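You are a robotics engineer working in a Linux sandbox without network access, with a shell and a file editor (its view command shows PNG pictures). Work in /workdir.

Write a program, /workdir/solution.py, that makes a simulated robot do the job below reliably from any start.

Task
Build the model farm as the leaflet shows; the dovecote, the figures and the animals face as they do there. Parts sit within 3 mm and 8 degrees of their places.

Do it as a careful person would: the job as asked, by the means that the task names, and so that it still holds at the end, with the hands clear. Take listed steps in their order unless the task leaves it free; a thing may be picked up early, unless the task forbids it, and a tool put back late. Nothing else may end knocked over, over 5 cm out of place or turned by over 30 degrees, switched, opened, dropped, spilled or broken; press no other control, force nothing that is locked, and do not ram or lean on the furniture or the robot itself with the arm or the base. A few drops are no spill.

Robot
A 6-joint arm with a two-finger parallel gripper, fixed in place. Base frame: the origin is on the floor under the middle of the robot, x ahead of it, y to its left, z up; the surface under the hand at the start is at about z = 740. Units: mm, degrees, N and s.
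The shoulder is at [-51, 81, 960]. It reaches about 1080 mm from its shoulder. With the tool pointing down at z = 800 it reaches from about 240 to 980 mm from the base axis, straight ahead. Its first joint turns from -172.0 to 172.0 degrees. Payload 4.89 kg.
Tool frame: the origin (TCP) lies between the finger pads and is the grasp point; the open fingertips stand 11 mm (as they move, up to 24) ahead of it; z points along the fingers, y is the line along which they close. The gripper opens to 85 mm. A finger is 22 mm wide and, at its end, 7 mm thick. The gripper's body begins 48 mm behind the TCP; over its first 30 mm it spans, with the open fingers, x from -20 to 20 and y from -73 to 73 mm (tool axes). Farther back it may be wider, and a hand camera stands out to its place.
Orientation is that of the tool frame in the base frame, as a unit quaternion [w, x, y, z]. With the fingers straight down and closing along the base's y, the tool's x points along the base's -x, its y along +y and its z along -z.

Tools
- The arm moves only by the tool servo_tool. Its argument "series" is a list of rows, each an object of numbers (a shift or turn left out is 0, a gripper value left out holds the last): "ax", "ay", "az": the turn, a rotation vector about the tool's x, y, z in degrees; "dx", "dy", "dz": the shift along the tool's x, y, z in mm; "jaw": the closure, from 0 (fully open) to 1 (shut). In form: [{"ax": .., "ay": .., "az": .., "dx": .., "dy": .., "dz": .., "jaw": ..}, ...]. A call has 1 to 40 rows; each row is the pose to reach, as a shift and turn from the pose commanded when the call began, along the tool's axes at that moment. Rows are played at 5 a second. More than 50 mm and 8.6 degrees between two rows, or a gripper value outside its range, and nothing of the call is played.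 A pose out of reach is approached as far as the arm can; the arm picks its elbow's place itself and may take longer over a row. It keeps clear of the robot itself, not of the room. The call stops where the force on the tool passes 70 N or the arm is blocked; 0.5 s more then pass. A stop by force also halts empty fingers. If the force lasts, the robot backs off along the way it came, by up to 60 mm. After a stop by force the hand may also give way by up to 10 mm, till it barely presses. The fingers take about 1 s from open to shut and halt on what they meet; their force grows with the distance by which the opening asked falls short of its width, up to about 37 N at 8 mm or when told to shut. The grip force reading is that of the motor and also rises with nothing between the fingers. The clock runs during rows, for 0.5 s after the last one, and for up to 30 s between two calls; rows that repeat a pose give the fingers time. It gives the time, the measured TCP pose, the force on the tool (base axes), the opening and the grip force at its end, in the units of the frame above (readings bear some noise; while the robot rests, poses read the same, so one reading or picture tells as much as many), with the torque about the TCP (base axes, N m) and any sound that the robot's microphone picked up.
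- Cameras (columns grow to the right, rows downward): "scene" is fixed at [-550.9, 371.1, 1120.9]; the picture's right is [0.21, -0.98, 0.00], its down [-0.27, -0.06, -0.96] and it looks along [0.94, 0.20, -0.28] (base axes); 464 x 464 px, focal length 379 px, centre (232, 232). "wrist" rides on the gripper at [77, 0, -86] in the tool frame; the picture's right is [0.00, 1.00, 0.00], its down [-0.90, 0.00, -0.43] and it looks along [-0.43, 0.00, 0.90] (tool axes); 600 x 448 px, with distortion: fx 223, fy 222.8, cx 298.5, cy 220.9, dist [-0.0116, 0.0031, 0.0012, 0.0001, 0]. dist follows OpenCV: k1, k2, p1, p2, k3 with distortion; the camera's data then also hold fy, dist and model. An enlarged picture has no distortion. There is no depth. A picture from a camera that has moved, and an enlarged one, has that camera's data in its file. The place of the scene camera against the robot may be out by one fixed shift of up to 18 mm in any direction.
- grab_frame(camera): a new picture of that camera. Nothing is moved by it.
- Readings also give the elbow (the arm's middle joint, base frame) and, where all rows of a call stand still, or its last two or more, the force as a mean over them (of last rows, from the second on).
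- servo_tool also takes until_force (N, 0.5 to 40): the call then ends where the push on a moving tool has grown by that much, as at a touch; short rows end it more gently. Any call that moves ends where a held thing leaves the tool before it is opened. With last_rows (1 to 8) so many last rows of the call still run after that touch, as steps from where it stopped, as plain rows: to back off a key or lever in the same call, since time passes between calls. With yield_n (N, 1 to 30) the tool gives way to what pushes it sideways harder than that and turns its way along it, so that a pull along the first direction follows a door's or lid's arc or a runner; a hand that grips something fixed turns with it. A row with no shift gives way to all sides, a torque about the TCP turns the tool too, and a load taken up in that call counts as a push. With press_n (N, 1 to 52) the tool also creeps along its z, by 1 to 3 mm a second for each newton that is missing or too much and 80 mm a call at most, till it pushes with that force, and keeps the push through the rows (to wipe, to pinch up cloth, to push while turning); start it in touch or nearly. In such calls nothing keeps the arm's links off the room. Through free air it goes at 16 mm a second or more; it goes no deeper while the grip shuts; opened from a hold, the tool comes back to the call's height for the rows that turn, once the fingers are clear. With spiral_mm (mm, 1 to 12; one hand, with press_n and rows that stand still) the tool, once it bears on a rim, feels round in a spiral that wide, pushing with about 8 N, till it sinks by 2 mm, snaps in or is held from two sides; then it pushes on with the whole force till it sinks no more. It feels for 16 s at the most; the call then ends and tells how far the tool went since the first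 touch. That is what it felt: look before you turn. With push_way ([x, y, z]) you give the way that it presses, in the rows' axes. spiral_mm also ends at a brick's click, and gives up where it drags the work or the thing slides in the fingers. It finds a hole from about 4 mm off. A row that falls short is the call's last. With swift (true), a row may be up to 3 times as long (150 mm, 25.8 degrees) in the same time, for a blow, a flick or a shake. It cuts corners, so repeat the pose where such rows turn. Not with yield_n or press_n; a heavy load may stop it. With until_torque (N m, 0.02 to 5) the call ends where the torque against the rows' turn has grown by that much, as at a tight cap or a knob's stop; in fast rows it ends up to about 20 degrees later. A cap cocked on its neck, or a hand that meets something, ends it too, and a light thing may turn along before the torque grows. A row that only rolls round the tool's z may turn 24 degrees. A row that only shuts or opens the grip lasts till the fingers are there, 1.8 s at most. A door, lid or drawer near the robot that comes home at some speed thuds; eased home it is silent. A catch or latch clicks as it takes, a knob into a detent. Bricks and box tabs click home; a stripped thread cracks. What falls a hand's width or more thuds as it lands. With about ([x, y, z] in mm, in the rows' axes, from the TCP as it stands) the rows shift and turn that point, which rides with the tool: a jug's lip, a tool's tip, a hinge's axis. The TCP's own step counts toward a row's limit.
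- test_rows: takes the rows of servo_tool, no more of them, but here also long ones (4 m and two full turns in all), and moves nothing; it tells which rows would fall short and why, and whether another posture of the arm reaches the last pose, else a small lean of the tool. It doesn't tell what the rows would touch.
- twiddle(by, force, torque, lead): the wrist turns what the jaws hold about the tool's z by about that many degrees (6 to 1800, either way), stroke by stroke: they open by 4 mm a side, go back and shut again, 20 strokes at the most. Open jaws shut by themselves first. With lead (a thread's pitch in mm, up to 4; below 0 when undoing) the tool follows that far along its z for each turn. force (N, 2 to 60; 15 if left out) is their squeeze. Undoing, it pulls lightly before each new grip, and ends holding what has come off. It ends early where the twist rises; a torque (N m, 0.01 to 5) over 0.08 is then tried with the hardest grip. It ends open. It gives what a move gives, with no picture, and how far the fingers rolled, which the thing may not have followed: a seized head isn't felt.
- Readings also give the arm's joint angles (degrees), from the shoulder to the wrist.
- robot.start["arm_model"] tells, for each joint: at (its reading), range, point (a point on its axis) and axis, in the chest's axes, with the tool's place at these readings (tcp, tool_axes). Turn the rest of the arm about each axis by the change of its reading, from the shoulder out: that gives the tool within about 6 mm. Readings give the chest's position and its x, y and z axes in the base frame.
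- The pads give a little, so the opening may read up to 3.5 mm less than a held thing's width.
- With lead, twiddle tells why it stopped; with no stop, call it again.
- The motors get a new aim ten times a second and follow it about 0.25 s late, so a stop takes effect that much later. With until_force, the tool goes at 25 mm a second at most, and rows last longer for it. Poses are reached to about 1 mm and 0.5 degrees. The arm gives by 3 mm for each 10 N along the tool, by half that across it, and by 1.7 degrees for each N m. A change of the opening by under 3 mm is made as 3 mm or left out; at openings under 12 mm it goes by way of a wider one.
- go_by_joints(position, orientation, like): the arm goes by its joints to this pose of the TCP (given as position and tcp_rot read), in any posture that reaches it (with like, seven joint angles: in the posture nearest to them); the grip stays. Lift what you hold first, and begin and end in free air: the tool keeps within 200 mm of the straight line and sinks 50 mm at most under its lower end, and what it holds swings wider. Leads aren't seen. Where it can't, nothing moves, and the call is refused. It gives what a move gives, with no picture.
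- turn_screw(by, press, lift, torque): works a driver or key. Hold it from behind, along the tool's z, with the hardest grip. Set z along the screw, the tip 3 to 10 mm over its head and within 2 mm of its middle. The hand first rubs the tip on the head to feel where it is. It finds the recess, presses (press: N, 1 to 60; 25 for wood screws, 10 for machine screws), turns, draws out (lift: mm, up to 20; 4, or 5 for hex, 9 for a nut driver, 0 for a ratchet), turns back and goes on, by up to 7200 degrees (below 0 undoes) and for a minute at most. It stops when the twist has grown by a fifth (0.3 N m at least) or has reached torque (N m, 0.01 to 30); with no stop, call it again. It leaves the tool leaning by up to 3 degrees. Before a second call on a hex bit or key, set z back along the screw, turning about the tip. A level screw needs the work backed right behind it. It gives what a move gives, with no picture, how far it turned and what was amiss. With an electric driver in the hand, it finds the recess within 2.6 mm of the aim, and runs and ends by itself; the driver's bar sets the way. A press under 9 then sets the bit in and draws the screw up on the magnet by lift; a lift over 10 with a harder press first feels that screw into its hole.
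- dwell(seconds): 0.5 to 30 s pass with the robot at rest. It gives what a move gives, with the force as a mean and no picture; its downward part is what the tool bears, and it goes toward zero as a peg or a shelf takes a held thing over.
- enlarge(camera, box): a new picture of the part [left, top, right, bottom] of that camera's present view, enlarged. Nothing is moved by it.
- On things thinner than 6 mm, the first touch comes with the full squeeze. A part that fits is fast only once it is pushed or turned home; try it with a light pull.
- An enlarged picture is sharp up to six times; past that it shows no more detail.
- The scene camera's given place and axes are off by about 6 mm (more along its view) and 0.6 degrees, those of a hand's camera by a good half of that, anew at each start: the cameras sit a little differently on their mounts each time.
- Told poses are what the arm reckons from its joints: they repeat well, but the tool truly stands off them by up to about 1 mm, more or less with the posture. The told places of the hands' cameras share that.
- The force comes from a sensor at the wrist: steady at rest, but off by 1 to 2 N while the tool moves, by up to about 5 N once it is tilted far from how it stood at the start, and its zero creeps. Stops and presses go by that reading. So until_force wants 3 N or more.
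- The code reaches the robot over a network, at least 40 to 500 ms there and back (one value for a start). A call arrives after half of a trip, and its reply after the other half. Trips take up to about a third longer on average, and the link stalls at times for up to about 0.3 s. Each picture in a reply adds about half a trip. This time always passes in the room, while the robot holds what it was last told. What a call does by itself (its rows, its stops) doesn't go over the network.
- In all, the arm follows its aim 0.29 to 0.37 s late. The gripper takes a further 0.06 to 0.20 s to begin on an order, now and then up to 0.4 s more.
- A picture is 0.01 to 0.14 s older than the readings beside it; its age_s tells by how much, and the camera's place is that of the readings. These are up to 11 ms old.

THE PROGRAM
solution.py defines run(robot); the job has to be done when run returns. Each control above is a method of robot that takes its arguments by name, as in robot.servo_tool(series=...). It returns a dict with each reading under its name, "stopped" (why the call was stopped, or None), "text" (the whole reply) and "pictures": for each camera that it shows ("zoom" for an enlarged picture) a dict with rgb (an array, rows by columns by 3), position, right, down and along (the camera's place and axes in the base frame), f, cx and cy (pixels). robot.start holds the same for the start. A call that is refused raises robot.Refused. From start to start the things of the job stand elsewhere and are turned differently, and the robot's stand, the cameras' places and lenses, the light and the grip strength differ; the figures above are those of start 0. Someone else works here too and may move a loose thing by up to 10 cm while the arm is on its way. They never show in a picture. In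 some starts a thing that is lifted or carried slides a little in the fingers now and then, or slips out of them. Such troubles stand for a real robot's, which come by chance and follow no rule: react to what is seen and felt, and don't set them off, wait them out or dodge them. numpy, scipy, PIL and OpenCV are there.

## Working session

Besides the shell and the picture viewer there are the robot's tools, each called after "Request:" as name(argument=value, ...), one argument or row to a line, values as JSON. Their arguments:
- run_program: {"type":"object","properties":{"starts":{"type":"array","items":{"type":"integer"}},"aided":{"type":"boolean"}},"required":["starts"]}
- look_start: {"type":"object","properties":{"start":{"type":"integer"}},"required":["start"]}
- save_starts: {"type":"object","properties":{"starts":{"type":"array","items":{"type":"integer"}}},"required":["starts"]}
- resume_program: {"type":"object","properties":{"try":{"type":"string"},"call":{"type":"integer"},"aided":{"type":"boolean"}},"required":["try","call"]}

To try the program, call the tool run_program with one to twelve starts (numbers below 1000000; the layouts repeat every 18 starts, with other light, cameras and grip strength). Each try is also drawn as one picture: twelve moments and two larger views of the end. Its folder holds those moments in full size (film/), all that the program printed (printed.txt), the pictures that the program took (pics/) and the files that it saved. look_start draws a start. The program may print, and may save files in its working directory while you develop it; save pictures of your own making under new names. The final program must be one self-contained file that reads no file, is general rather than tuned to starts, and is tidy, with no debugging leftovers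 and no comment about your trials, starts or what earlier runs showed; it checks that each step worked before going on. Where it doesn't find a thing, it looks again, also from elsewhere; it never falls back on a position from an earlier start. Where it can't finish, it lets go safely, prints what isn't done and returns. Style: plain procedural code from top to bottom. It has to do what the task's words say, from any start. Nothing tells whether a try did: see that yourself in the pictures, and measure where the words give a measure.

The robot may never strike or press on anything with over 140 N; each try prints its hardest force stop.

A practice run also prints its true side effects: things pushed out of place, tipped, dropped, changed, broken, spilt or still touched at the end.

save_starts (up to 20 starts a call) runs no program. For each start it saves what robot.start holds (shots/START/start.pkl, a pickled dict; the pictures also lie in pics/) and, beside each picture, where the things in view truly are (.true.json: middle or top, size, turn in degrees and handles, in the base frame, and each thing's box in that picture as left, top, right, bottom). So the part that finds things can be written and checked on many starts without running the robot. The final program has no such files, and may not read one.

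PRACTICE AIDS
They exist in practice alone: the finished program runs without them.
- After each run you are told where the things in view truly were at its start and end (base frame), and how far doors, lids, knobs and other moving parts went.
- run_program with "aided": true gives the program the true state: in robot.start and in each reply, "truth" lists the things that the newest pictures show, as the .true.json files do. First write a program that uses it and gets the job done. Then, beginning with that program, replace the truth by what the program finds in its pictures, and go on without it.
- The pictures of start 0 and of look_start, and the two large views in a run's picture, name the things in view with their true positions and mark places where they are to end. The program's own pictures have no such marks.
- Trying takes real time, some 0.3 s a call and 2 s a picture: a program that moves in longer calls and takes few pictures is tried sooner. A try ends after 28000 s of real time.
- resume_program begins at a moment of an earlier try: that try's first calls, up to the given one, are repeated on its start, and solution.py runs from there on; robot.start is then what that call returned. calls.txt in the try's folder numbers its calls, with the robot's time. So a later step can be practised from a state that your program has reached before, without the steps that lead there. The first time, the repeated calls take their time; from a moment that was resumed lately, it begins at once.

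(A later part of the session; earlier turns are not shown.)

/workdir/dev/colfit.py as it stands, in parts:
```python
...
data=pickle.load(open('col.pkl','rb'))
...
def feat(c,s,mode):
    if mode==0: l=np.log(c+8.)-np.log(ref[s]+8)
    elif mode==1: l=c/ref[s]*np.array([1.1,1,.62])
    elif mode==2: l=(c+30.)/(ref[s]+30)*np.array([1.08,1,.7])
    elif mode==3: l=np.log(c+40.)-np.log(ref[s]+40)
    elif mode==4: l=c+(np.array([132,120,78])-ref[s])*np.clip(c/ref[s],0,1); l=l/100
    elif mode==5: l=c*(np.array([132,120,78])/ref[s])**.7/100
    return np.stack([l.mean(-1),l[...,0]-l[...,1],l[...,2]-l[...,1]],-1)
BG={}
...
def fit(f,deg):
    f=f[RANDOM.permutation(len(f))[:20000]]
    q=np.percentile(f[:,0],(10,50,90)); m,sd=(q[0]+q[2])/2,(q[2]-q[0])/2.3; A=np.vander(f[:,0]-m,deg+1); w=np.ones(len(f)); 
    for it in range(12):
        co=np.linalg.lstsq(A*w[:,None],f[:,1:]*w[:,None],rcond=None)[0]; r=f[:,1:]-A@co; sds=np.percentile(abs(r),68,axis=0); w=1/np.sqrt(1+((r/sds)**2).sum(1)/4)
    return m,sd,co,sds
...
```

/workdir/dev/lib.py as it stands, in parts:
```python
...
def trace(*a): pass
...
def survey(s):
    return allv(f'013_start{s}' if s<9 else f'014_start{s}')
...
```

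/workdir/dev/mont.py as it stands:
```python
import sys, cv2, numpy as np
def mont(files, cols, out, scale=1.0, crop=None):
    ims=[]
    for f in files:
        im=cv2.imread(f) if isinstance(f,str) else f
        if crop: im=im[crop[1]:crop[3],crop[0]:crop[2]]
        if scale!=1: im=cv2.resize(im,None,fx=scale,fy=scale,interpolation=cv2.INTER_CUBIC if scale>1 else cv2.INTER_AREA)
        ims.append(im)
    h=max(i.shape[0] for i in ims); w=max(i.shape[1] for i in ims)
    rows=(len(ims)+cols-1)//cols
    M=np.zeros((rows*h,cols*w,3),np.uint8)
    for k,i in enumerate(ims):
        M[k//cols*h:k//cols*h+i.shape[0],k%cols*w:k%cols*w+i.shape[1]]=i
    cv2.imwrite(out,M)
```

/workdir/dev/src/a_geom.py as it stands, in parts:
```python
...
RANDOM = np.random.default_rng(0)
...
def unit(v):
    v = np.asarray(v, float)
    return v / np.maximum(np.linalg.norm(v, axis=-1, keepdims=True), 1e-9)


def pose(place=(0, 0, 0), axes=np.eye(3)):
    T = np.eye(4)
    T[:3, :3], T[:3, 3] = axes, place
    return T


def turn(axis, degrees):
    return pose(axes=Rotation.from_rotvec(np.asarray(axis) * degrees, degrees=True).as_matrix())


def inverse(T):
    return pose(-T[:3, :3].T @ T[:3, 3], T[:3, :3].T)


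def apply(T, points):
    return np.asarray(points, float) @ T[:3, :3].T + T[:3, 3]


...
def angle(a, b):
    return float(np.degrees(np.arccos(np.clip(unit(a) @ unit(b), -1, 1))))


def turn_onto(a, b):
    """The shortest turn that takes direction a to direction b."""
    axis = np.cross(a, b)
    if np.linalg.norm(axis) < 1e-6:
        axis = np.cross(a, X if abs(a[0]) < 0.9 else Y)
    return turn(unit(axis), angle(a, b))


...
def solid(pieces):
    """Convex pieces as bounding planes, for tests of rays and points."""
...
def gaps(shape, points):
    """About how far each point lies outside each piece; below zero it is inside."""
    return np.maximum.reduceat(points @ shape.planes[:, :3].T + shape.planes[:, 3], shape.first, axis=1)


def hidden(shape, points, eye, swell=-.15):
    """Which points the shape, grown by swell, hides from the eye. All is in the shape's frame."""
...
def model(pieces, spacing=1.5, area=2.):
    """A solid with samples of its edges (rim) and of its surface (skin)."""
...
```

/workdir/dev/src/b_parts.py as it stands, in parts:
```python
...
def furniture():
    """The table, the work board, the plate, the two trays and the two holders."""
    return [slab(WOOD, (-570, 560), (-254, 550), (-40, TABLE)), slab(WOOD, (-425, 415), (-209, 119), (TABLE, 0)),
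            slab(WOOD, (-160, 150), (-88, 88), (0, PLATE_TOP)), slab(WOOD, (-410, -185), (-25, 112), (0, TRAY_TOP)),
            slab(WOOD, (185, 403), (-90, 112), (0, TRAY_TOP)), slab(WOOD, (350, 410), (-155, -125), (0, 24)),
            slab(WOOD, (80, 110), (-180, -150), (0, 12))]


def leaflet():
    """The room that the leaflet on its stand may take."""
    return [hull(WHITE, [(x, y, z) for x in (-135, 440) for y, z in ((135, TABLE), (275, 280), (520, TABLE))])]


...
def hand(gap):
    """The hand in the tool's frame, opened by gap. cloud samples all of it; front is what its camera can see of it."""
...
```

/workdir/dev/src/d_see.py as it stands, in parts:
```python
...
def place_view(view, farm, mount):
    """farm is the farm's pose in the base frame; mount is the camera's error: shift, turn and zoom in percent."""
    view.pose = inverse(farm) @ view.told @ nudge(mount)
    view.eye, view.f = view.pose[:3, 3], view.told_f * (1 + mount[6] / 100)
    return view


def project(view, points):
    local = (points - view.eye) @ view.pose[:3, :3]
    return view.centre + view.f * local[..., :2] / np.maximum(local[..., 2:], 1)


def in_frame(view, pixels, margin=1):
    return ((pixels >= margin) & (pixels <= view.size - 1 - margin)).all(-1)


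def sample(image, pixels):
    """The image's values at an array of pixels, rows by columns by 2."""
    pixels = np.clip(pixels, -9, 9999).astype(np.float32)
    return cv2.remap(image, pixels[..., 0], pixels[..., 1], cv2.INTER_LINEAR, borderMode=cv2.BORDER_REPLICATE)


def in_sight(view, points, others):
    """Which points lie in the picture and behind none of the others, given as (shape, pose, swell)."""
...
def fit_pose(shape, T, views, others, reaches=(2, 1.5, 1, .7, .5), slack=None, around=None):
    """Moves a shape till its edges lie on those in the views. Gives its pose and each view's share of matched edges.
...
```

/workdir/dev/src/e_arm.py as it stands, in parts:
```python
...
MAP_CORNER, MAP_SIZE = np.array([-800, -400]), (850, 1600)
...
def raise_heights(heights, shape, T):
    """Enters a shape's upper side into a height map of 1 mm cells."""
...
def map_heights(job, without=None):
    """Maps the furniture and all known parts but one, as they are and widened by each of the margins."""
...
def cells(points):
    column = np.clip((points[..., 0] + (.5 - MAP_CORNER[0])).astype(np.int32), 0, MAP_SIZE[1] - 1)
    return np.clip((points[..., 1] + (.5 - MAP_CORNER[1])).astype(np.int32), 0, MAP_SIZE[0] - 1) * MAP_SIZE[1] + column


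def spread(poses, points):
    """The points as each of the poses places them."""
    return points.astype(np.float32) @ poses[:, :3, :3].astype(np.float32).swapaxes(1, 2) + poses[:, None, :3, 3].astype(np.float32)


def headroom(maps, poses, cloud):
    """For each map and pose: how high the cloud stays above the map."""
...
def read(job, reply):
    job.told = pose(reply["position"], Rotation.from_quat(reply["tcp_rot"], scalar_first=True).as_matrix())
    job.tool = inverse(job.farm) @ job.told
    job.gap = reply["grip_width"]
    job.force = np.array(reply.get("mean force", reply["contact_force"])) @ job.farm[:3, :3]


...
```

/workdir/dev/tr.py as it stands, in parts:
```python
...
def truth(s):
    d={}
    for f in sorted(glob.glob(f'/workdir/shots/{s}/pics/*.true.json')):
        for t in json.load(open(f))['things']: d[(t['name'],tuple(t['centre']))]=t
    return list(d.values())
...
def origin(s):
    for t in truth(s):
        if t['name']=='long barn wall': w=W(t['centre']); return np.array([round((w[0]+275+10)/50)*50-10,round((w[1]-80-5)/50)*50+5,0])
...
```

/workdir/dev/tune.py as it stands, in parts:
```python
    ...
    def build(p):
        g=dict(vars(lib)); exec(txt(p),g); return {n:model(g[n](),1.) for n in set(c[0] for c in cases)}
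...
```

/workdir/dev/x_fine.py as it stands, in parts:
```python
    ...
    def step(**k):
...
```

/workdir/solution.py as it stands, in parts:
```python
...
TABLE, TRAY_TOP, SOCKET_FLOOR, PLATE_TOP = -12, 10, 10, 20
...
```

```bash
cd /workdir/dev; cat > src/c_kinds.py <<'E'


# ------------------------------------------------------------------------------------------------------------- kinds

# For each shape: how many turns about its upright axis look alike, how deep it goes into its place, and the slots
# that the trays have for it.
KINDS = {long_wall: (2, 10, [(-275, 80)]), short_wall: (2, 10, [(-389.5, 80), (-389.5, 5)]),
         post: (4, 10, [(-325, 10), (-275, 10)]), donkey: (1, 10, [(-217.5, 10)]), beam: (2, 10, []),
         barn_roof: (2, 7, []), well: (2, 10, [(300, 65)]), dovecote_foot: (1, 10, [(220, 65)]), canopy: (2, 10, []),
         dovecote_loft: (1, 8, []), dovecote_roof: (4, 8, []), finial: (12, 12, []),
         cypress: (4, 10, [(375, 80), (375, 10)]), sheep: (1, 10, [(325, -70)]), shepherd: (1, 10, [(210, -20)]),
         flower_seller: (1, 10, [(265, -20)]), hen_keeper: (1, 10, [(320, -10)])}

# The leaflet's steps in their order: the shape, its place and the parts that it stands on.
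STEPS = [(long_wall, (-75, 70, 10), []), (short_wall, (-134, 39, 10), []), (short_wall, (-16, 39, 10), []),
         (post, (-134, -3, 10), []), (post, (-16, -3, 10), []), (donkey, (-75, 25, 10), []),
         (beam, (-75, -3, 73), [post]), (barn_roof, (-75, 35, 78), [long_wall, short_wall, beam]),
         (well, (50, -48, 10), []), (dovecote_foot, (80, 45, 10), []),
         (canopy, (50, -48, 32), [well]), (dovecote_loft, (80, 45, 62), [dovecote_foot]),
         (dovecote_roof, (80, 45, 104), [dovecote_loft]), (finial, (80, 45, 139), [dovecote_roof]),
         (cypress, (27, 62, 10), []), (cypress, (132, 55, 10), []), (sheep, (-73, -60, 10), []),
         (shepherd, (-127, -58, 10), []), (flower_seller, (-15, -58, 10), []), (hen_keeper, (115, -52, 10), [])]

SIGHTS = unit([p for p in itertools.product(range(-2, 3), repeat=3) if 2 in np.abs(p)])
SPOTS = 400


def resting_faces(shape, centre, tipping):
    """The directions that can point down with the shape at rest, even if it is tipped by so many degrees."""
    planes = ConvexHull(shape.every - centre).equations
    faces = []
    for normal in planes[np.argsort(-planes[:, 3]), :3]:
        rays = apply(turn_onto(Z, normal), [apply(turn(Z, a) @ turn(X, tipping), Z) for a in range(0, 360, 45)])
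        exits = planes[(rays @ planes[:, :3].T / -planes[:, 3]).argmax(1), :3]
        if (exits @ normal > .9995).all() and all(face @ normal < .99 for face in faces):
            faces.append(normal)
    return faces


def make_kind(build):
    folds, depth, slots = KINDS[build]
    shape = model(build())
    volumes = [h.volume for h in shape.hulls]
    centre = np.average([(c.min(0) + c.mean(0) * 2 + c.max(0)) / 4 for c in shape.corners], 0, volumes)
    spots, normals = shape.skin.at[:SPOTS], shape.skin.normal[:SPOTS]
    showing = np.array([np.maximum(normals @ way, 0) * ~hidden(shape, spots, 500 * way, -.05) for way in SIGHTS])
    alike = [turn(Z, 360 * k / folds) for k in range(folds)]
    if build in (beam, long_wall):
        alike += [T @ pose(2 * shape.middle) @ turn(X, 180) for T in alike]
    corners = shape.every[ConvexHull(shape.every).vertices]
    return SimpleNamespace(build=build, name=build.__name__.replace("_", " "), shape=shape, centre=centre, alike=alike,
                           depth=depth, slots=slots, showing=showing.astype(np.float32), corners=corners,
                           cloud=np.vstack([corners, shape.rim.at[:250], spots[:150]]),
                           lies=[-Z] + resting_faces(shape, centre, 0), rests=resting_faces(shape, centre, 4),
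                           grips=None)


def make_parts():
    """One record for each part and one for each place; places are in the order of the steps."""
    kinds = {build: make_kind(build) for build in KINDS}
    parts = [SimpleNamespace(kind=kinds[build], pose=None, place=None) for build, _, _ in STEPS]
    places = [SimpleNamespace(kind=kinds[build], pose=pose(at), bearers=bearers) for build, at, bearers in STEPS]
    return parts, places
E
cat > src/g_search.py <<'E'


# ------------------------------------------------------------------------------------------------------------ search

# Colours as logarithms against the plate's green: brightness and its spread; then for red and for blue against green
# the mean, its change with brightness and the spread.
COLOURS = {OCHRE: (-.01, .31, .15, -.21, .023, -.11, .56, .057), WALNUT: (-.58, .30, .23, 0, .051, .03, -.01, .091),
           TILE: (-.23, .40, .43, -.24, .070, .08, .18, .059), STONE: (.13, .27, .02, -.14, .026, .21, .18, .039),
           RECESS: (-.15, .35, .04, -.05, .030, .18, .10, .043), BRASS: (-.27, .34, .20, -.25, .041, -.23, .60, .199),
           LEAF: (-.25, .34, -.23, .02, .072, .07, .05, .046), MOSS: (-.41, .32, -.01, -.02, .038, .05, .01, .071),
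           GREY: (-.02, .27, .01, -.14, .028, .28, .15, .044), WHITE: (.24, .27, -.01, -.19, .041, .26, .20, .054),
           BLACK: (-.60, .35, 0, 0, .052, .26, .01, .079), BLUE: (.02, .24, -.24, .09, .087, .49, -.08, .082),
           RED: (-.30, .37, .56, -.41, .157, .20, .11, .080), CLOAK: (-.42, .32, .17, -.04, .032, .14, .04, .046),
           STRAW: (.13, .25, .09, -.23, .037, .10, .27, .071), LILAC: (.22, .20, .02, -.19, .042, .56, -.34, .122),
           GRASS: (-.01, .15, 0, 0, .020, 0, .13, .030), WOOD: (-.09, .23, .17, -.21, .030, .06, .19, .060)}
BLANK = 64 ** 3


def colour_table(views):
    """For each material and colour code: the log odds that the colour shows this material and not the bare ground."""
    lawn = np.array([(x, y, PLATE_TOP) for x in range(-145, 145, 10) for y in (-80, -35, -22)])
    pixels = [project(view, lawn) for view in views]
    green = np.median(np.vstack([sample(view.rgb, p[None])[0][in_frame(view, p)] for view, p in zip(views, pixels)]), 0)
    r, g, b = np.log((np.indices((64, 64, 64)).reshape(3, -1).T * 4 + 42) / (green + 40)).T.astype(np.float32)
    table = np.zeros((len(COLOURS), BLANK + 1), np.float32)
    for material, (bright, spread0, red, slope1, spread1, blue, slope2, spread2) in COLOURS.items():
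        light = (r + g + b) / 3 - bright
        misfit = ((light / spread0) ** 2 + ((r - g - red - slope1 * light) / spread1) ** 2
                  + ((b - g - blue - slope2 * light) / spread2) ** 2)
        table[material, :-1] = -4.5 * np.log1p(misfit / 6) - np.log(spread0 * spread1 * spread2)
    table[:, :-1] -= np.logaddexp(np.logaddexp(table[WOOD, :-1], table[GRASS, :-1] - 1), 1.5)
    return np.clip(table, -2, 2)


def obstacles(job, without=None):
    """All known things but one part, as in_sight() takes them."""
    return [(job.furniture, np.eye(4), -.1)] + [(part.kind.shape, part.pose, .5) for part in job.parts
                                                if part is not without and part.pose is not None]


def code_colours(views, covers):
    """Gives each view a colour code for each pixel; what the hand or one of the covers may fill is left blank."""
    for view in views:
        r, g, b = (cv2.GaussianBlur(view.rgb, (0, 0), .8) >> 2).astype(np.int32).transpose(2, 0, 1)
        view.codes = np.ascontiguousarray(r << 12 | g << 6 | b)
        view.codes[[0, -1]] = view.codes[:, [0, -1]] = BLANK
        for shape, T, _ in covers + view.hand:
            for corners in shape.corners:
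                pixels = np.clip(project(view, apply(T, corners)), -9999, 9999).round().astype(np.int32)
                cv2.fillConvexPoly(view.codes, cv2.convexHull(pixels), BLANK)


def codes_at(view, points):
    pixels = np.clip(project(view, points) + .5, 0, view.size - 1).astype(np.int32)
    return view.codes.take(pixels[..., 1] * view.size[0] + pixels[..., 0])


def colour_merit(job, kind, poses, views, count=SPOTS):
    """For each pose: the mean log odds of the colours where the part would show in the views."""
    skin = kind.shape.skin
    points = spread(poses, skin.at[:count])
    bare = points[..., 2] > job.ground.take(cells(points)) - 1
    middles = spread(poses, kind.centre[None])[:, 0]
    total, weight = np.zeros(len(poses)), np.full(len(poses), .03 * count)
    for view in views:
        near = np.flatnonzero(in_frame(view, project(view, middles)))
        sights = (np.einsum("pji,pj->pi", poses[near, :3, :3], view.eye - middles[near]) @ SIGHTS.T).argmax(1)
        weights = kind.showing[sights, :count] * bare[near]
        total[near] += (weights * job.colours[skin.material[:count], codes_at(view, points[near])]).sum(1)
        weight[near] += weights.sum(1)
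    return total / weight


def views_of(kind, T, views):
    return [view for view in views if in_frame(view, project(view, apply(T, kind.centre)), 5)]


def judge(job, kind, T, views, others, **options):
    """Fits a pose to the views, whose colours are coded. Gives a merit from edges and colours, and the pose."""
    views = views_of(kind, T, views)
    T, shares = fit_pose(kind.shape, T, views, others, **options)
    if np.isnan(shares).all():
        return -1., T
    return np.nanmean(shares) + .25 * colour_merit(job, kind, T[None], views)[0], T


def lower(job, kind, poses):
    """Lets each pose down till the part touches what lies below."""
    poses[:, 2, 3] -= headroom([job.heights], poses, kind.cloud[:len(kind.corners) + 70])[0]
    return poses


def scatter(job, kind, views, region, count):
    """Random resting poses that put some spot of the part where the views show its colour."""
    x, y = (a.ravel() for a in np.meshgrid(*[np.arange(low, high, 5.) for low, high in region]))
    ground = np.c_[x, y, job.heights.take(cells(np.c_[x, y]))]
    points = np.vstack([ground + Z * height for height in (6, 18, 36)])
    spots = RANDOM.integers(len(kind.shape.skin.at[:SPOTS]), size=count)
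    materials, numbers = np.unique(kind.shape.skin.material[spots], return_inverse=True)
    total, seen = np.zeros((len(materials), len(points))), np.ones(len(points))
    for view in views:
        codes = codes_at(view, points)
        shown = np.flatnonzero(codes != BLANK)
        total[:, shown] += job.colours[materials[:, None], codes[shown]]
        seen[shown] += 1
    chances = np.exp(4 * total / seen)
    leans = RANDOM.normal(size=(count, 3)) * (14, 14, 0) * (RANDOM.random((count, 1)) < .35)
    lies = np.array([turn_onto(down, -Z) for down in kind.lies])
    poses = lies[RANDOM.integers(len(lies), size=count) * (RANDOM.random(count) < .75)]
    poses[:, :3, :3] = (Rotation.from_rotvec(leans, degrees=True) * Rotation.from_rotvec(
        RANDOM.uniform(0, 2 * np.pi, (count, 1)) * Z)).as_matrix() @ poses[:, :3, :3]
    poses[:, :3, 3] = -np.einsum("pij,pj->pi", poses[:, :3, :3], kind.shape.skin.at[spots])
    for number, chance in enumerate(chances):
        poses[numbers == number, :3, 3] += RANDOM.choice(points, (numbers == number).sum(), p=chance / chance.sum())
    return lower(job, kind, poses)


def jiggle(kind, poses, size):
    """Random changes of the poses: mostly small, now and then a quarter or half turn about one of the part's axes."""
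    count = len(poses)
    sizes = size * RANDOM.choice((.3, .6, 1), (count, 1))
    turns = RANDOM.normal(size=(count, 3)) * sizes * 50 / kind.shape.radius * (1, 1, 1.5)
    turns[RANDOM.random(count) < .5, :2] = 0
    flips = np.eye(3)[RANDOM.integers(3, size=count)] * RANDOM.choice((0, 90, 180, 270), (count, 1), p=(.82, .05, .08, .05))
    moved = poses.copy()
    moved[:, :3, :3] = (Rotation.from_rotvec(turns, degrees=True).as_matrix() @ poses[:, :3, :3]
                        @ Rotation.from_rotvec(flips, degrees=True).as_matrix())
    moved[:, :3, 3] += (poses - moved)[:, :3, :3] @ kind.shape.middle + RANDOM.normal(size=(count, 3)) * sizes
    return moved


def distance(kind, T, U):
    """How far the part's corners move from one pose to the other, at the most; poses that look alike count as one."""
    return np.linalg.norm(spread(U @ np.array(kind.alike), kind.corners) - apply(T, kind.corners), axis=2).max(1).min()


def search(job, kind, views, region, effort):
    """Improves many random poses step by step. Gives the best few that differ."""
    poses = scatter(job, kind, views, region, 4000 * effort)
    merits = colour_merit(job, kind, poses, views, 50)
    for keep, count, size, rounds in ((400, 50, 9, 3), (160, 80, 6, 4), (70, 150, 4, 4), (36, 300, 2, 4)):
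        poses = poses[np.argsort(-merits)[:keep * effort]]
        for _ in range(rounds):
            tries = np.vstack([poses, lower(job, kind, jiggle(kind, np.tile(poses, (6, 1, 1)), size))])
            merits = colour_merit(job, kind, tries, views, count).reshape(7, -1)
            poses, merits = tries[merits.argmax(0) * len(poses) + np.arange(len(poses))], merits.max(0)
    best = []
    for T in poses[np.argsort(-merits)]:
        if len(best) < 5 and all(distance(kind, T, U) > 7 for U in best):
            best.append(T)
    return best
E
cat > t3.py <<'E'
from lib import *
import lib
t=time.time(); parts,places=make_parts(); print(time.time()-t)
for k in {p.kind.name:p.kind for p in parts}.values():
    print(k.name,k.centre,len(k.corners),len(k.shape.skin.at),'lies',[int(angle(d,-Z)) for d in k.lies],'rests',[int(angle(d,-Z)) for d in k.rests])
E
python t3.py
```

```text
1.7854409217834473
long wall [ 0.   0.  37.5] 8 12210 lies [0, 90, 90, 180, 0, 90, 90] rests [90, 90, 180, 0, 90, 90]
short wall [ 0.    0.   37.73] 24 4283 lies [0, 90, 90, 90, 90, 180, 0] rests [90, 90, 90, 90, 180, 0]
post [-0.    0.   32.34] 24 2045 lies [0, 90, 90, 90, 90, 0, 180] rests [90, 90, 90, 90, 0]
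donkey [ 0.57 -0.   19.06] 66 3254 lies [0, 90, 90, 0, 96, 83, 151] rests [90, 90, 0, 96, 83]
beam [0. 0. 6.] 44 4421 lies [0, 180, 0, 90, 90, 90, 90] rests [180, 0, 90, 90, 90, 90]
barn roof [ 0.    0.   16.13] 22 26400 lies [0, 0, 135, 135, 180, 162, 162, 90, 90] rests [0, 135, 135, 180, 90, 90]
well [ 0.    0.   16.01] 28 3876 lies [0, 0, 180, 90, 90, 90, 90] rests [0, 180, 90, 90, 90, 90]
dovecote foot [ 0.   -0.07 30.04] 21 8061 lies [0, 90, 90, 90, 90, 0, 180] rests [90, 90, 90, 90, 0, 180]
canopy [-0.   -0.   43.62] 34 2245 lies [0, 79, 79, 145, 145, 85, 85, 0] rests [79, 79, 145, 145, 85, 85]
dovecote loft [-0.   -0.09 26.9 ] 22 6846 lies [0, 180, 90, 90, 90, 90, 0, 45, 45, 45, 45] rests [180, 90, 90, 90, 90, 0, 45, 45, 45, 45]
dovecote roof [-0.  0. 20.] 32 5630 lies [0, 0, 125, 125, 125, 125, 180] rests [0, 125, 125, 125, 125, 180]
finial [-0.    0.   19.17] 76 599 lies [0, 90, 90, 90, 90, 90, 90, 90, 90, 90, 90, 90, 90, 90, 90, 90, 90, 0, 180] rests [90, 90, 90, 90, 90, 90, 90, 90, 90, 90, 90, 90, 90, 90, 90, 90, 0]
cypress [-0.   0.  52.7] 88 3436 lies [0, 96, 96, 96, 96, 96, 96, 96, 96, 96, 96, 96, 96, 96, 96, 96, 96, 0, 180] rests [96, 96, 96, 96, 96, 96, 96, 96, 96, 96, 96, 96, 96, 96, 96, 96, 0]
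sheep [ 0.27  0.   15.93] 59 2259 lies [0, 91, 91, 0, 93, 80, 163] rests [91, 91, 0, 93, 80]
shepherd [ 0.06 -0.2  27.55] 47 2805 lies [0, 91, 90, 87, 87, 95, 95, 96, 0, 180] rests [91, 90, 87, 87, 95, 95, 96, 0, 180]
flower seller [-0.   -0.47 27.51] 50 2937 lies [0, 91, 88, 87, 87, 95, 95, 95, 95, 0, 180] rests [91, 88, 87, 87, 95, 95, 0, 180]
hen keeper [-0.   -0.36 27.85] 53 2787 lies [0, 91, 87, 87, 87, 95, 95, 95, 95, 96, 96, 0, 180] rests [91, 87, 87, 87, 95, 95, 96, 96, 0, 180]
```

```bash
cd /workdir/dev; cat >> src/g_search.py <<'E'


def overlaps(job, part, T):
    """Tells whether the part at this pose would be inside another part."""
    points = apply(T, part.kind.shape.skin.at[:150])
    return any((gaps(shape, apply(inverse(U), points)).min(1) < -1.5).mean() > .06
               or np.linalg.norm(apply(U, shape.middle) - apply(T, part.kind.shape.middle)) < 6
               for shape, U, _ in obstacles(job, part)[1:] if np.linalg.norm(U[:3, 3] - T[:3, 3]) < 170)


def choose(job, part, guesses, views, least, **options):
    """Gives the part the best of the guessed poses, if the views bear it out; the views' colours are coded."""
    others = obstacles(job, part)
    fits = [judge(job, part.kind, T, views, others, **options) for T in guesses]
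    fits = sorted([fit for fit in fits if not overlaps(job, part, fit[1])], key=lambda fit: -fit[0])
    trace(job, "choose", part.kind.name, *[f"{m:.2f} {T[:3, 3].round()} t{angle(T[:3, 2], Z):.0f} y{np.degrees(np.arctan2(T[1, 0], T[0, 0])):.0f};" for m, T in fits])  # DEV
    if fits and fits[0][0] > least:
        part.pose = fits[0][1]
    return part.pose is not None


def find_parts(job, views, region, effort=1):
    """Looks for all lost parts in the views: in the trays' slots first, then anywhere in the region, large ones first."""
    lost = sorted([part for part in job.parts if part.pose is None], key=lambda part: -len(part.kind.shape.skin.at))
    code_colours(views, [])
    for part in lost:
        slots = [pose((*slot, 0)) @ turn(Z, yaw) for slot in part.kind.slots for yaw in (0, 90, 180, 270)[:4 // len(part.kind.alike) + 1]]
        slots = np.reshape([T for T in slots if not overlaps(job, part, T)], (-1, 4, 4))
        merits = colour_merit(job, part.kind, slots, views)
        choose(job, part, slots[np.argsort(-merits)[:2]], views, .7, reaches=(2, 1.2, .8), slack=(1, 1, .3, .7, .7, 2))
    for part in [part for part in lost if part.pose is None]:
        map_heights(job)
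        code_colours(views, obstacles(job)[1:])
        choose(job, part, search(job, part.kind, views, region, effort), views, .6, reaches=(4, 3, 2, 1.2, .8))
    map_heights(job)
E
cat >> lib.py <<'E'
def fakejob(s,vs=None):
    vs=vs or survey(s); job=SimpleNamespace(farm=vs[6].farm,mount=vs[6].mount,ground=np.full(MAP_SIZE,TABLE,np.float32),furniture=solid(furniture()),shoulder=np.array([-51,81,960.]))
    raise_heights(job.ground,solid(furniture()+leaflet()),np.eye(4)); job.parts,job.places=make_parts()
    for v in vs[:6]: place_view(v,job.farm,job.mount); v.hand=[(hand(round(v.gap)).front,inverse(job.farm)@v.tool,1)]
    job.colours=colour_table(vs[:6]); job.camera=inverse(vs[6].tool)@vs[6].told; job.tool=inverse(job.farm)@vs[6].tool; map_heights(job); return job
def against_truth(job,s):
    import tr; o=tr.origin(s); out=[]
    N={'long barn wall':long_wall,'short barn wall':short_wall,'barn post':post,'barn beam':beam,'barn roof':barn_roof,'dovecote foot':dovecote_foot,'dovecote loft':dovecote_loft,'dovecote roof':dovecote_roof,'brass finial':finial,'model well':well,'model cypress':cypress,'clay donkey':donkey}
    for t in tr.truth(s):
        b=canopy if 'canopy' in t['name'] else N.get(t['name'])
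        if b is None: continue
        p=tr.W(t['centre'])-o; c=[(np.linalg.norm(apply(q.pose,q.kind.shape.middle)-p),q) for q in job.parts if q.kind.build is b and q.pose is not None]
        if not c: out.append(b.__name__+' MISSING'); continue
        d,q=min(c,key=lambda c:c[0]); dt=min(abs(angle((q.pose@A)[:3,2],Z)-t['tilt']) for A in q.kind.alike)
        dy=min(abs((np.degrees(np.arctan2((q.pose@A)[1,0],(q.pose@A)[0,0]))-t['yaw']-45+180)%360-180) for A in q.kind.alike) if t['tilt']<30 and b is not finial else 0
        if d>2.2 or dt>3 or dy>3: out.append(f'{b.__name__} d{d:.1f} dt{dt:.0f} dy{dy:.0f}')
    out+=[q.kind.name+' None' for q in job.parts if q.pose is None]
    return out
E
cat > t4.py <<'E'
import os; os.environ['OMP_NUM_THREADS']=os.environ['OPENBLAS_NUM_THREADS']='1'
from lib import *
import lib
cv2.setNumThreads(1)
for s in map(int,sys.argv[1:]):
    log=open(f'/tmp/s{s}.log','w'); lib.trace=lambda job,*a: print(*a,file=log,flush=True)
    vs=survey(s); job=fakejob(s,vs); t=time.time()
    find_parts(job,vs[6:30],((-550,550),(-250,135)))
    print(s,f'{time.time()-t:.0f}s',against_truth(job,s),flush=True)
    pickle.dump([p.pose for p in job.parts],open(f'/tmp/poses{s}.pkl','wb'))
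E
python t4.py 0 & python t4.py 7; wait; cat /tmp/s0.log
```

```text
0 11s ['donkey d2.6 dt1 dy0', 'beam d410.9 dt56 dy16']
7 13s ['donkey d3.5 dt0 dy0', 'beam d302.1 dt84 dy9', 'barn_roof d3.0 dt1 dy0', 'canopy MISSING', 'canopy None']
choose barn roof
choose long wall 1.22 [-275.   80.    0.] t0 y-0; 0.23 [-275.   81.    0.] t0 y90;
choose dovecote foot 1.36 [220.  65.   0.] t0 y-0; 1.24 [220.  65.   0.] t0 y90;
choose dovecote loft
choose dovecote roof
choose beam
choose short wall -0.05 [-390.   80.    0.] t0 y90; -0.05 [-390.    5.   -0.] t0 y89;
choose short wall -0.05 [-390.   80.    0.] t0 y90; -0.05 [-390.    5.   -0.] t0 y89;
choose well 1.18 [300.  65.  -0.] t0 y-0; 1.07 [300.  65.  -0.] t0 y90;
choose cypress 1.30 [375.  10.  -0.] t0 y90; 1.28 [375.  10.  -0.] t0 y0;
choose cypress 1.27 [375.  80.   0.] t0 y90; 1.25 [375.  80.   0.] t0 y-0;
choose donkey -0.16 [-218.   10.   -0.] t0 y-1; -0.18 [-218.   10.   -0.] t0 y179;
choose flower seller 0.99 [265. -20.   0.] t0 y-0; 0.69 [265. -20.   0.] t0 y180;
choose shepherd 1.10 [210. -20.   0.] t0 y-1; 0.89 [210. -20.   0.] t0 y-91;
choose hen keeper 1.09 [320. -10.   0.] t0 y-0; 0.98 [320. -10.   0.] t0 y180;
choose canopy
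choose sheep 1.24 [325. -70.  -0.] t0 y0; 0.72 [325. -70.   0.] t0 y-180;
choose post 1.12 [-325.   10.   -0.] t0 y0; 1.10 [-325.   10.   -0.] t0 y90;
choose post 1.06 [-275.   10.   -0.] t0 y-0; 1.06 [-275.   10.   -0.] t0 y90;
choose finial
choose barn roof 1.05 [-271. -154.    0.] t0 y55; 0.92 [-271. -155.    2.] t1 y55; 0.88 [-272. -154.   -0.] t1 y58; 0.87 [-272. -152.    1.] t3 y53; 0.68 [-276. -152.    1.] t5 y69;
choose dovecote loft 1.41 [ 200. -150.   -0.] t0 y-0; 1.41 [ 200. -150.   -0.] t0 y-0; 1.41 [ 200. -150.   -0.] t0 y-0; 1.31 [ 200. -150.   -0.] t0 y-90; 0.95 [ 200. -142.    2.] t16 y0;
choose dovecote roof 1.32 [ 285. -155.   -0.] t0 y-0; 1.32 [ 285. -155.   -0.] t0 y90; 1.31 [ 285. -155.   -0.] t0 y-90;
choose beam 1.04 [134. 125.  -2.] t75 y0; 0.98 [142. 130.  -4.] t9 y0; 0.96 [157. 124.   3.] t91 y1; 0.88 [148. 137.  -0.] t100 y-1; 0.78 [149. 122.   2.] t89 y-2;
choose short wall 1.27 [-442.  114.   -5.] t91 y-53; 1.26 [-442.  114.   -5.] t91 y133; 1.24 [-436.  -71.   -5.] t91 y-28; 1.24 [-436.  -71.   -5.] t91 y-28; 1.24 [-436.  -71.   -5.] t91 y-30;
choose short wall 1.24 [-436.  -71.   -5.] t91 y-30; 1.24 [-436.  -71.   -5.] t91 y-25; 1.24 [-436.  -71.   -5.] t91 y-30; 1.24 [-436.  -71.   -5.] t91 y-28; 1.22 [-436.  -71.   -5.] t91 y151;
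choose donkey 1.15 [-111. -145.    0.] t1 y48; 0.86 [-111. -145.    1.] t5 y-131;
choose canopy 1.23 [383. -96.   8.] t56 y-17; 0.79 [385. -86.  21.] t74 y164; 0.78 [385. -88.  26.] t75 y165; 0.66 [385. -82.  34.] t89 y-15; 0.54 [-20. 129.  50.] t176 y-180;
choose finial 1.18 [ 138. -133.    0.] t1 y-110; 0.83 [ 136. -136.    0.] t14 y85;
```

```bash
cd /workdir/dev; python - <<'E'
s=open('src/g_search.py').read()
a=s.index('def colour_table'); b=s.index('def obstacles')
s=s[:a]+'''def colour_table(views):
    """For each material and colour code: the log odds that the colour shows this material and not just anything."""
    lawn = np.array([(x, y, PLATE_TOP) for x in range(-145, 145, 10) for y in (-80, -35, -22)])
    pixels = [project(view, lawn) for view in views]
    green = np.median(np.vstack([sample(view.rgb, p[None])[0][in_frame(view, p)] for view, p in zip(views, pixels)]), 0)
    code_colours(views, [])
    usual = sum(np.bincount(view.codes.ravel(), minlength=BLANK + 1)[:-1] for view in views)
    usual = ndimage.gaussian_filter(usual.reshape(64, 64, 64) / usual.sum(), .8).ravel() + 4e-6
    r, g, b = np.log((np.indices((64, 64, 64)).reshape(3, -1).T * 4 + 42) / (green + 40)).T
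    table = np.zeros((len(COLOURS), BLANK + 1), np.float32)
    for material, (bright, spread0, red, slope1, spread1, blue, slope2, spread2) in COLOURS.items():
        light = (r + g + b) / 3 - bright
        misfit = ((light / spread0) ** 2 + ((r - g - red - slope1 * light) / spread1) ** 2
                  + ((b - g - blue - slope2 * light) / spread2) ** 2)
        likely = (1 + misfit / 6) ** -4.5 * np.exp(-r - g - b)
        table[material, :-1] = np.clip(np.log(likely / likely.sum() / usual), -2, 2)
    return table


'''+s[b:]
s=s.replace(''',
           GRASS: (-.01, .15, 0, 0, .020, 0, .13, .030), WOOD: (-.09, .23, .17, -.21, .030, .06, .19, .060)}''','}')
open('src/g_search.py','w').write(s)
s=open('lib.py').read().replace("colour_table(vs[:6])","colour_table(vs[6:30])"); open('lib.py','w').write(s)
E
python t4.py 0 1 2 3 4 5 6 7 8 > /tmp/a & python t4.py 9 10 11 12 13 14 15 16 17 > /tmp/b; wait; cat /tmp/a /tmp/b; tail -9 /tmp/s7.log
```

```text
0 11s ['donkey d2.6 dt1 dy0', 'beam d415.5 dt59 dy17']
1 13s ['donkey d2.7 dt0 dy0', 'beam d361.0 dt36 dy1', 'barn_roof d297.3 dt133 dy64', 'canopy MISSING', 'canopy None']
2 11s ['short_wall d2.7 dt0 dy0', 'donkey d3.4 dt0 dy0', 'beam d356.8 dt59 dy15']
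3 10s ['donkey d2.9 dt0 dy0', 'beam d417.2 dt10 dy0']
4 11s ['donkey d2.7 dt0 dy0', 'beam d337.2 dt82 dy19', 'dovecote_loft d5.9 dt106 dy70']
5 12s ['donkey d3.0 dt1 dy0', 'beam d13.8 dt2 dy0', 'dovecote_loft MISSING', 'canopy MISSING', 'canopy None', 'dovecote loft None']
6 11s ['beam d331.4 dt85 dy23', 'dovecote_loft d3.9 dt179 dy84', 'canopy MISSING', 'canopy None']
7 11s ['donkey d3.5 dt0 dy0', 'beam d302.3 dt84 dy7', 'barn_roof d3.0 dt1 dy1', 'finial d1.2 dt6 dy0', 'canopy d2.3 dt1 dy0']
8 11s ['donkey d3.0 dt0 dy0', 'beam d453.0 dt72 dy5', 'canopy MISSING', 'canopy None']
9 12s ['donkey d3.2 dt0 dy0', 'beam d375.3 dt82 dy2', 'barn_roof d2.6 dt2 dy1']
10 9s ['donkey d3.2 dt0 dy0', 'beam d341.8 dt86 dy7']
11 13s ['short_wall d3.2 dt0 dy2', 'donkey d3.4 dt0 dy0', 'beam d4.5 dt87 dy0', 'barn_roof d347.4 dt94 dy53', 'dovecote_loft MISSING', 'dovecote_roof d624.9 dt127 dy6', 'canopy d731.1 dt131 dy0', 'dovecote loft None']
12 10s ['beam d339.2 dt84 dy27', 'dovecote_loft d7.7 dt179 dy90']
13 11s ['beam d360.0 dt83 dy6']
14 11s ['donkey d2.5 dt1 dy0', 'beam d307.4 dt82 dy16', 'barn_roof d1.3 dt1 dy6', 'canopy MISSING', 'canopy None']
15 10s ['donkey d2.9 dt0 dy0', 'beam d264.8 dt81 dy88', 'dovecote_loft d12.5 dt123 dy80']
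16 10s ['donkey d3.1 dt0 dy0', 'beam d371.1 dt13 dy0', 'canopy d520.3 dt1 dy0']
17 10s ['donkey d2.6 dt0 dy0', 'beam d402.1 dt82 dy35']
choose finial
choose barn roof 0.85 [-283. -123.    3.] t1 y74; 0.79 [-284. -123.    4.] t3 y74; 0.74 [-283. -120.    1.] t0 y-108; 0.65 [-281. -119.    5.] t5 y-109; 0.63 [-286. -120.    6.] t7 y-103;
choose dovecote loft 1.11 [ 201. -150.   -1.] t0 y-1; 1.03 [ 201. -150.   -1.] t0 y179; 0.89 [ 201. -150.   57.] t180 y-1; 0.77 [ 201. -151.   56.] t179 y-0; 0.71 [ 227. -150.   26.] t91 y-142;
choose dovecote roof 1.09 [ 281. -202.   -2.] t1 y-145; 1.06 [ 281. -202.   -2.] t2 y-55; 0.78 [ 283. -201.    2.] t11 y-55; 0.64 [ 280. -198.    3.] t17 y123;
choose beam 0.90 [-122.  136.    1.] t84 y-1; 0.89 [-121.  130.    9.] t171 y179; 0.83 [-132.  125.    4.] t100 y1; 0.82 [-116.  125.    8.] t91 y-2; 0.80 [-134.  126.    7.] t99 y-1;
choose short wall 1.20 [-433.   87.   -6.] t90 y144; 1.20 [-433.   87.   -6.] t90 y-34; 1.14 [-433.   87.   -6.] t90 y145; 1.14 [-433.   87.   -6.] t90 y144; 0.81 [-520.   56.   -5.] t91 y153;
choose canopy 0.94 [ 389. -167.   -1.] t78 y135; 0.51 [ 391. -168.   14.] t92 y-50; 0.44 [-343.  104.   40.] t141 y158; 0.30 [-311.  116.   41.] t145 y122; 0.29 [-277.  137.   36.] t143 y-96;
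choose sheep 0.99 [ 301. -122.   -2.] t1 y50; 0.86 [ 302. -120.   -1.] t5 y49; 0.81 [ 299. -119.   -1.] t6 y54; 0.75 [ 300. -122.   -2.] t8 y-129;
choose finial 0.89 [ 145. -153.   -0.] t6 y-104; 0.71 [ 142. -162.   -2.] t34 y173;
```

```bash
cd /workdir/dev; cat > t2.py <<'E'
from colfit import *
def show(n,f):
    m,sd,co,sds=fit(f,1); g=lambda x,d=2:('%.*f'%(d,x)).replace('0.','.')
    print(f"    {n}: ({g(m)}, {g(sd)}, {g(co[1,0])}, {g(co[0,0])}, {g(sds[0],3)}, {g(co[1,1])}, {g(co[0,1])}, {g(sds[1],3)}),")
F={}
for (s,k),L in data.items():
    for n,m,c,cs,N in L:
        f=feat(c,s,3)
        if n in('beam','post'):
            F.setdefault(n+'top',[]).append(f[(m==WALNUT)&(N[:,2]>.9)]); F.setdefault(n+'side',[]).append(f[(m==WALNUT)&(N[:,2]<.9)])
for s in range(18):
    for v in survey(s)[6:30]:
        for n,P in (('shade',np.c_[RANDOM.uniform(-150,150,300),RANDOM.uniform(128,138,300),np.full(300,-12)]),('floor',np.c_[RANDOM.uniform(-500,500,300),RANDOM.uniform(-330,-275,300),np.full(300,-12)])):
            P=P[in_frame(v,project(v,P))]
            if len(P): F.setdefault(n,[]).append(feat(sample(v.rgb,project(v,P)[None])[0],s,3))
for n in F: show(n,np.vstack(F[n]))
R=[(-1.3,.6),(-.2,.6),(-.4,.5)]
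def h(f,a,b):
    f=np.vstack(f); H=np.histogram2d(f[:,b],f[:,a],130,[R[b],R[a]])[0][::-1]; return (np.log1p(H/H.max()*30)/np.log(31)*255).astype(np.uint8)
bg=[feat(BG[s],s,3) for s in BG]
ims=[np.hstack([np.dstack([h(bg,a,b),h(F[n],a,b),h(F['shade'],a,b)]) for a,b in ((0,1),(0,2),(1,2))]) for n in ('beamtop','beamside','postside')]
mont(ims,1,'m1.png',2.5)
E
python t2.py
```

```text
    posttop: (-.52, .25, .19, -.13, .045, .09, .07, .086),
    postside: (-.59, .28, .25, .04, .034, -.00, -.07, .063),
    beamtop: (-.32, .25, .15, -.27, .027, .18, .31, .045),
    beamside: (-.66, .35, .20, .03, .050, .07, -.10, .100),
    floor: (-.17, .54, .06, .01, .079, .25, -.01, .059),
    shade: (-.47, .16, .20, -.09, .026, .01, -.04, .053),
```

View /workdir/dev/m1.png

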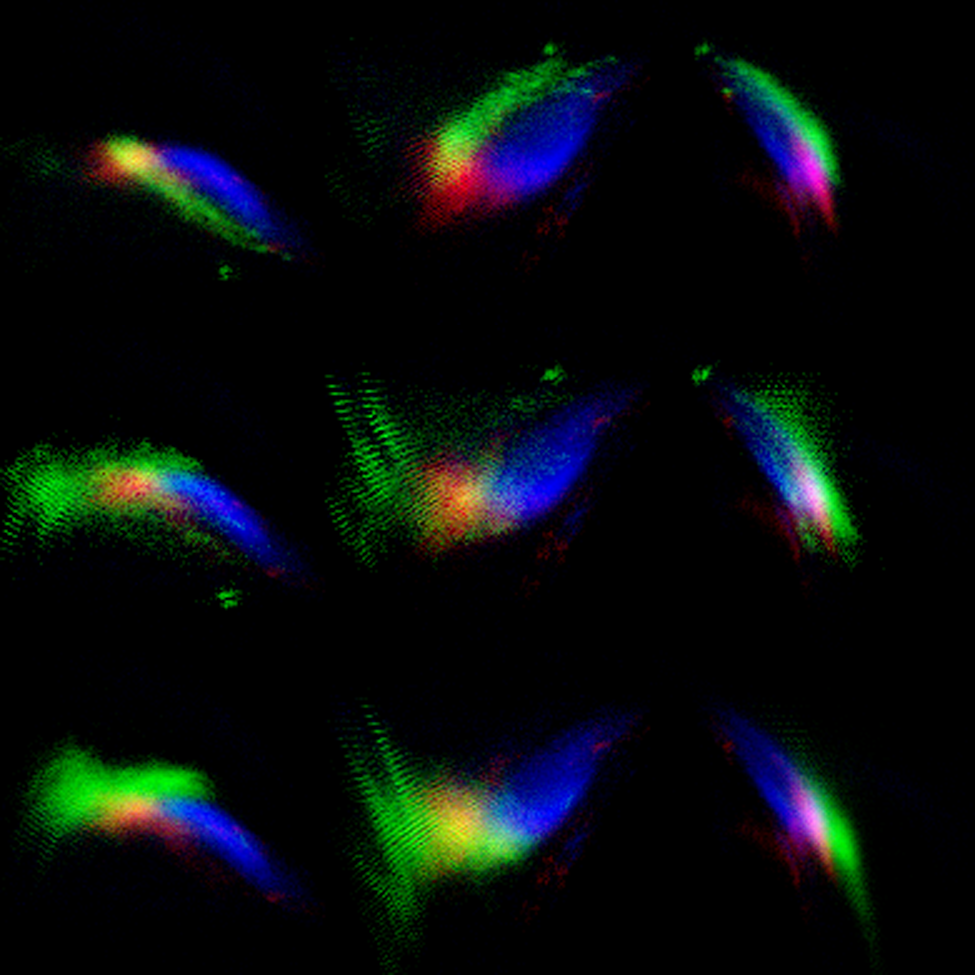

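```bash
cd /workdir/dev; python - <<'E'
s=open('src/g_search.py').read()
a=s.index('COLOURS = {'); b=s.index('def obstacles')
s=s[:a]+'''COLOURS = [(OCHRE, -.01, .31, .15, -.21, .023, -.11, .56, .057), (TILE, -.23, .40, .43, -.24, .070, .08, .18, .059),
           (WALNUT, -.68, .25, .24, .03, .042, .04, -.10, .080), (WALNUT, -.32, .25, .15, -.27, .027, .18, .31, .045),
           (STONE, .13, .27, .02, -.14, .026, .21, .18, .039), (RECESS, -.15, .35, .04, -.05, .030, .18, .10, .043),
           (BRASS, -.27, .34, .20, -.25, .041, -.23, .60, .199), (LEAF, -.25, .34, -.23, .02, .072, .07, .05, .046),
           (MOSS, -.41, .32, -.01, -.02, .038, .05, .01, .071), (GREY, -.02, .27, .01, -.14, .028, .28, .15, .044),
           (WHITE, .24, .27, -.01, -.19, .041, .26, .20, .054), (BLACK, -.60, .35, 0, 0, .052, .26, .01, .079),
           (BLUE, .02, .24, -.24, .09, .087, .49, -.08, .082), (RED, -.30, .37, .56, -.41, .157, .20, .11, .080),
           (CLOAK, -.42, .32, .17, -.04, .032, .14, .04, .046), (STRAW, .13, .25, .09, -.23, .037, .10, .27, .071),
           (LILAC, .22, .20, .02, -.19, .042, .56, -.34, .122), (GRASS, -.01, .15, 0, 0, .020, 0, .13, .030),
           (WOOD, -.09, .21, .17, -.21, .030, .06, .19, .060), (WOOD, -.42, .18, .20, -.09, .026, .01, -.04, .053)]
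BLANK = 64 ** 3


def colour_table(views):
    """For each material and colour code: the log odds that the colour shows this material and not the bare ground."""
    lawn = np.array([(x, y, PLATE_TOP) for x in range(-145, 145, 10) for y in (-80, -35, -22)])
    pixels = [project(view, lawn) for view in views]
    green = np.median(np.vstack([sample(view.rgb, p[None])[0][in_frame(view, p)] for view, p in zip(views, pixels)]), 0)
    r, g, b = np.log((np.indices((64, 64, 64)).reshape(3, -1).T * 4 + 42) / (green + 40)).T
    likely = np.zeros((WOOD + 1, BLANK), np.float32)
    for material, bright, spread0, red, slope1, spread1, blue, slope2, spread2 in COLOURS:
        light = (r + g + b) / 3 - bright
        misfit = ((light / spread0) ** 2 + ((r - g - red - slope1 * light) / spread1) ** 2
                  + ((b - g - blue - slope2 * light) / spread2) ** 2)
        likely[material] += (1 + misfit / 6) ** -4.5 / (spread0 * spread1 * spread2)
    return np.pad(np.clip(np.log(likely / (.5 * likely[WOOD] + .3 * likely[GRASS] + 4)), -2, 2), ((0, 0), (0, 1)))


'''+s[b:]
a=s.index('def colour_merit'); b=s.index('def views_of')
s=s[:a]+'''def colour_merit(job, kind, poses, views, count=SPOTS):
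    """For each pose: the mean log odds of the colours where the part would show in the views, less those that the
    same colours have just outside its contour."""
    skin = kind.shape.skin
    points, halo = spread(poses, skin.at[:count]), spread(poses, skin.at[:count] + HALO * skin.normal[:count])
    bare = points[..., 2] > job.ground.take(cells(points)) - 1
    middles = spread(poses, kind.centre[None])[:, 0]
    totals, weights = np.zeros((2, len(poses))), np.full((2, len(poses)), .03 * count)
    for view in views:
        near = np.flatnonzero(in_frame(view, project(view, middles)))
        sights = (np.einsum("pji,pj->pi", poses[near, :3, :3], view.eye - middles[near]) @ SIGHTS.T).argmax(1)
        for k, (spots, showing, least) in enumerate(((points, kind.showing, -2), (halo, kind.beside, 0))):
            weight = showing[sights, :count] * bare[near]
            odds = job.colours[skin.material[:count], codes_at(view, spots[near])]
            totals[k, near] += (weight * np.maximum(odds, least)).sum(1)
            weights[k, near] += weight.sum(1)
    return (1, -.7) @ (totals / weights)


'''+s[b:]
open('src/g_search.py','w').write(s)
s=open('src/c_kinds.py').read()
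s=s.replace("SPOTS = 400","SPOTS, HALO = 400, 4")
s=s.replace('''    alike = [turn''','''    beside = np.array([~hidden(shape, spots + HALO * normals - 300 * way, 500 * way, 1.5) for way in SIGHTS])
    alike = [turn''').replace("showing=showing.astype(np.float32), corners=corners","showing=showing.astype(np.float32), beside=beside, corners=corners")
open('src/c_kinds.py','w').write(s)
s=open('lib.py').read().replace("colour_table(vs[6:30])","colour_table(vs[:6])").replace("d>2.2","d>(4.5 if b is donkey else 2.2)"); open('lib.py','w').write(s)
E
python t4.py 0 1 2 3 4 5 6 7 8 > /tmp/a & python t4.py 9 10 11 12 13 14 15 16 17 > /tmp/b; wait; cat /tmp/a /tmp/b; tail -8 /tmp/s7.log
```

```text
0 16s ['beam d361.1 dt9 dy15']
1 14s ['beam d10.4 dt8 dy2', 'barn_roof d626.0 dt99 dy74', 'canopy MISSING', 'canopy None']
2 13s ['short_wall d3.7 dt1 dy0', 'beam d530.7 dt37 dy33', 'canopy MISSING', 'canopy None']
3 12s ['beam d458.4 dt83 dy0']
4 15s []
5 15s ['beam d1.4 dt5 dy2', 'dovecote_loft d8.5 dt42 dy120', 'canopy MISSING', 'canopy None']
6 14s ['beam d1.5 dt5 dy0', 'barn_roof d2.4 dt1 dy0', 'canopy MISSING', 'canopy None']
7 15s ['donkey MISSING', 'beam d3.3 dt6 dy0', 'barn_roof d2.8 dt1 dy1', 'canopy MISSING', 'donkey None', 'canopy None']
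8 12s ['beam d338.0 dt12 dy12', 'canopy MISSING', 'canopy None']
9 15s ['canopy MISSING', 'canopy None']
10 12s ['barn_roof d4.5 dt2 dy4', 'canopy d2.4 dt2 dy0']
11 15s ['short_wall d3.2 dt0 dy2', 'dovecote_loft d12.0 dt137 dy90']
12 13s ['canopy MISSING', 'canopy None']
13 15s ['beam d359.9 dt19 dy8']
14 15s ['donkey MISSING', 'donkey None']
15 13s ['short_wall d131.5 dt0 dy77', 'short wall None']
16 13s ['beam d8.5 dt54 dy0', 'canopy MISSING', 'canopy None']
17 12s ['barn_roof d2.3 dt3 dy0']
choose dovecote loft 1.20 [ 201. -150.   -1.] t0 y-1; 1.14 [ 201. -150.   -1.] t0 y90; 1.13 [ 201. -150.   -2.] t1 y90; 0.93 [ 201. -142.    2.] t15 y0; 0.81 [ 195. -151.   57.] t173 y180;
choose dovecote roof 1.09 [ 281. -202.   -2.] t1 y-145; 1.09 [ 281. -202.   -2.] t1 y-145;
choose beam 0.99 [-117. -168.    1.] t6 y-8; 0.99 [-116. -169.    1.] t6 y-8; 0.80 [183. 150.  46.] t20 y-5; 0.78 [-121. -174.    9.] t86 y-8; 0.68 [155. 149.  60.] t179 y177;
choose short wall 1.16 [-433.   87.   -6.] t90 y-34; 1.12 [-433.   87.   -6.] t90 y145; 1.12 [-433.   87.   -6.] t90 y144; 1.11 [-433.   87.   -6.] t90 y145; 1.11 [-433.   87.   -6.] t90 y-36;
choose donkey 0.57 [-221.   10.    7.] t4 y1; 0.51 [-220.    9.    7.] t3 y13; 0.51 [-219.    9.    7.] t2 y-7; 0.49 [-221.   12.    8.] t10 y176; 0.46 [-218.    9.    8.] t1 y19;
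choose canopy 0.33 [-310.  -92.   42.] t80 y-100; 0.33 [-248. -117.   37.] t56 y-141; 0.32 [229.  34.  60.] t77 y-165; 0.31 [-298. -170.   50.] t84 y-17; 0.30 [-337. -171.   38.] t75 y-96;
choose sheep 1.05 [ 301. -122.   -2.] t1 y50; 0.82 [ 300. -123.   -1.] t6 y-131; 0.76 [ 303. -120.    2.] t11 y48; 0.71 [-221.    8.    8.] t3 y-174; 0.64 [-221.    8.    7.] t4 y6;
choose finial 0.87 [ 144. -153.   -0.] t3 y-114; 0.77 [ 145. -153.   -1.] t3 y-68; 0.72 [ 146. -157.   -1.] t16 y-157; 0.69 [ 140. -151.    0.] t16 y79;
```

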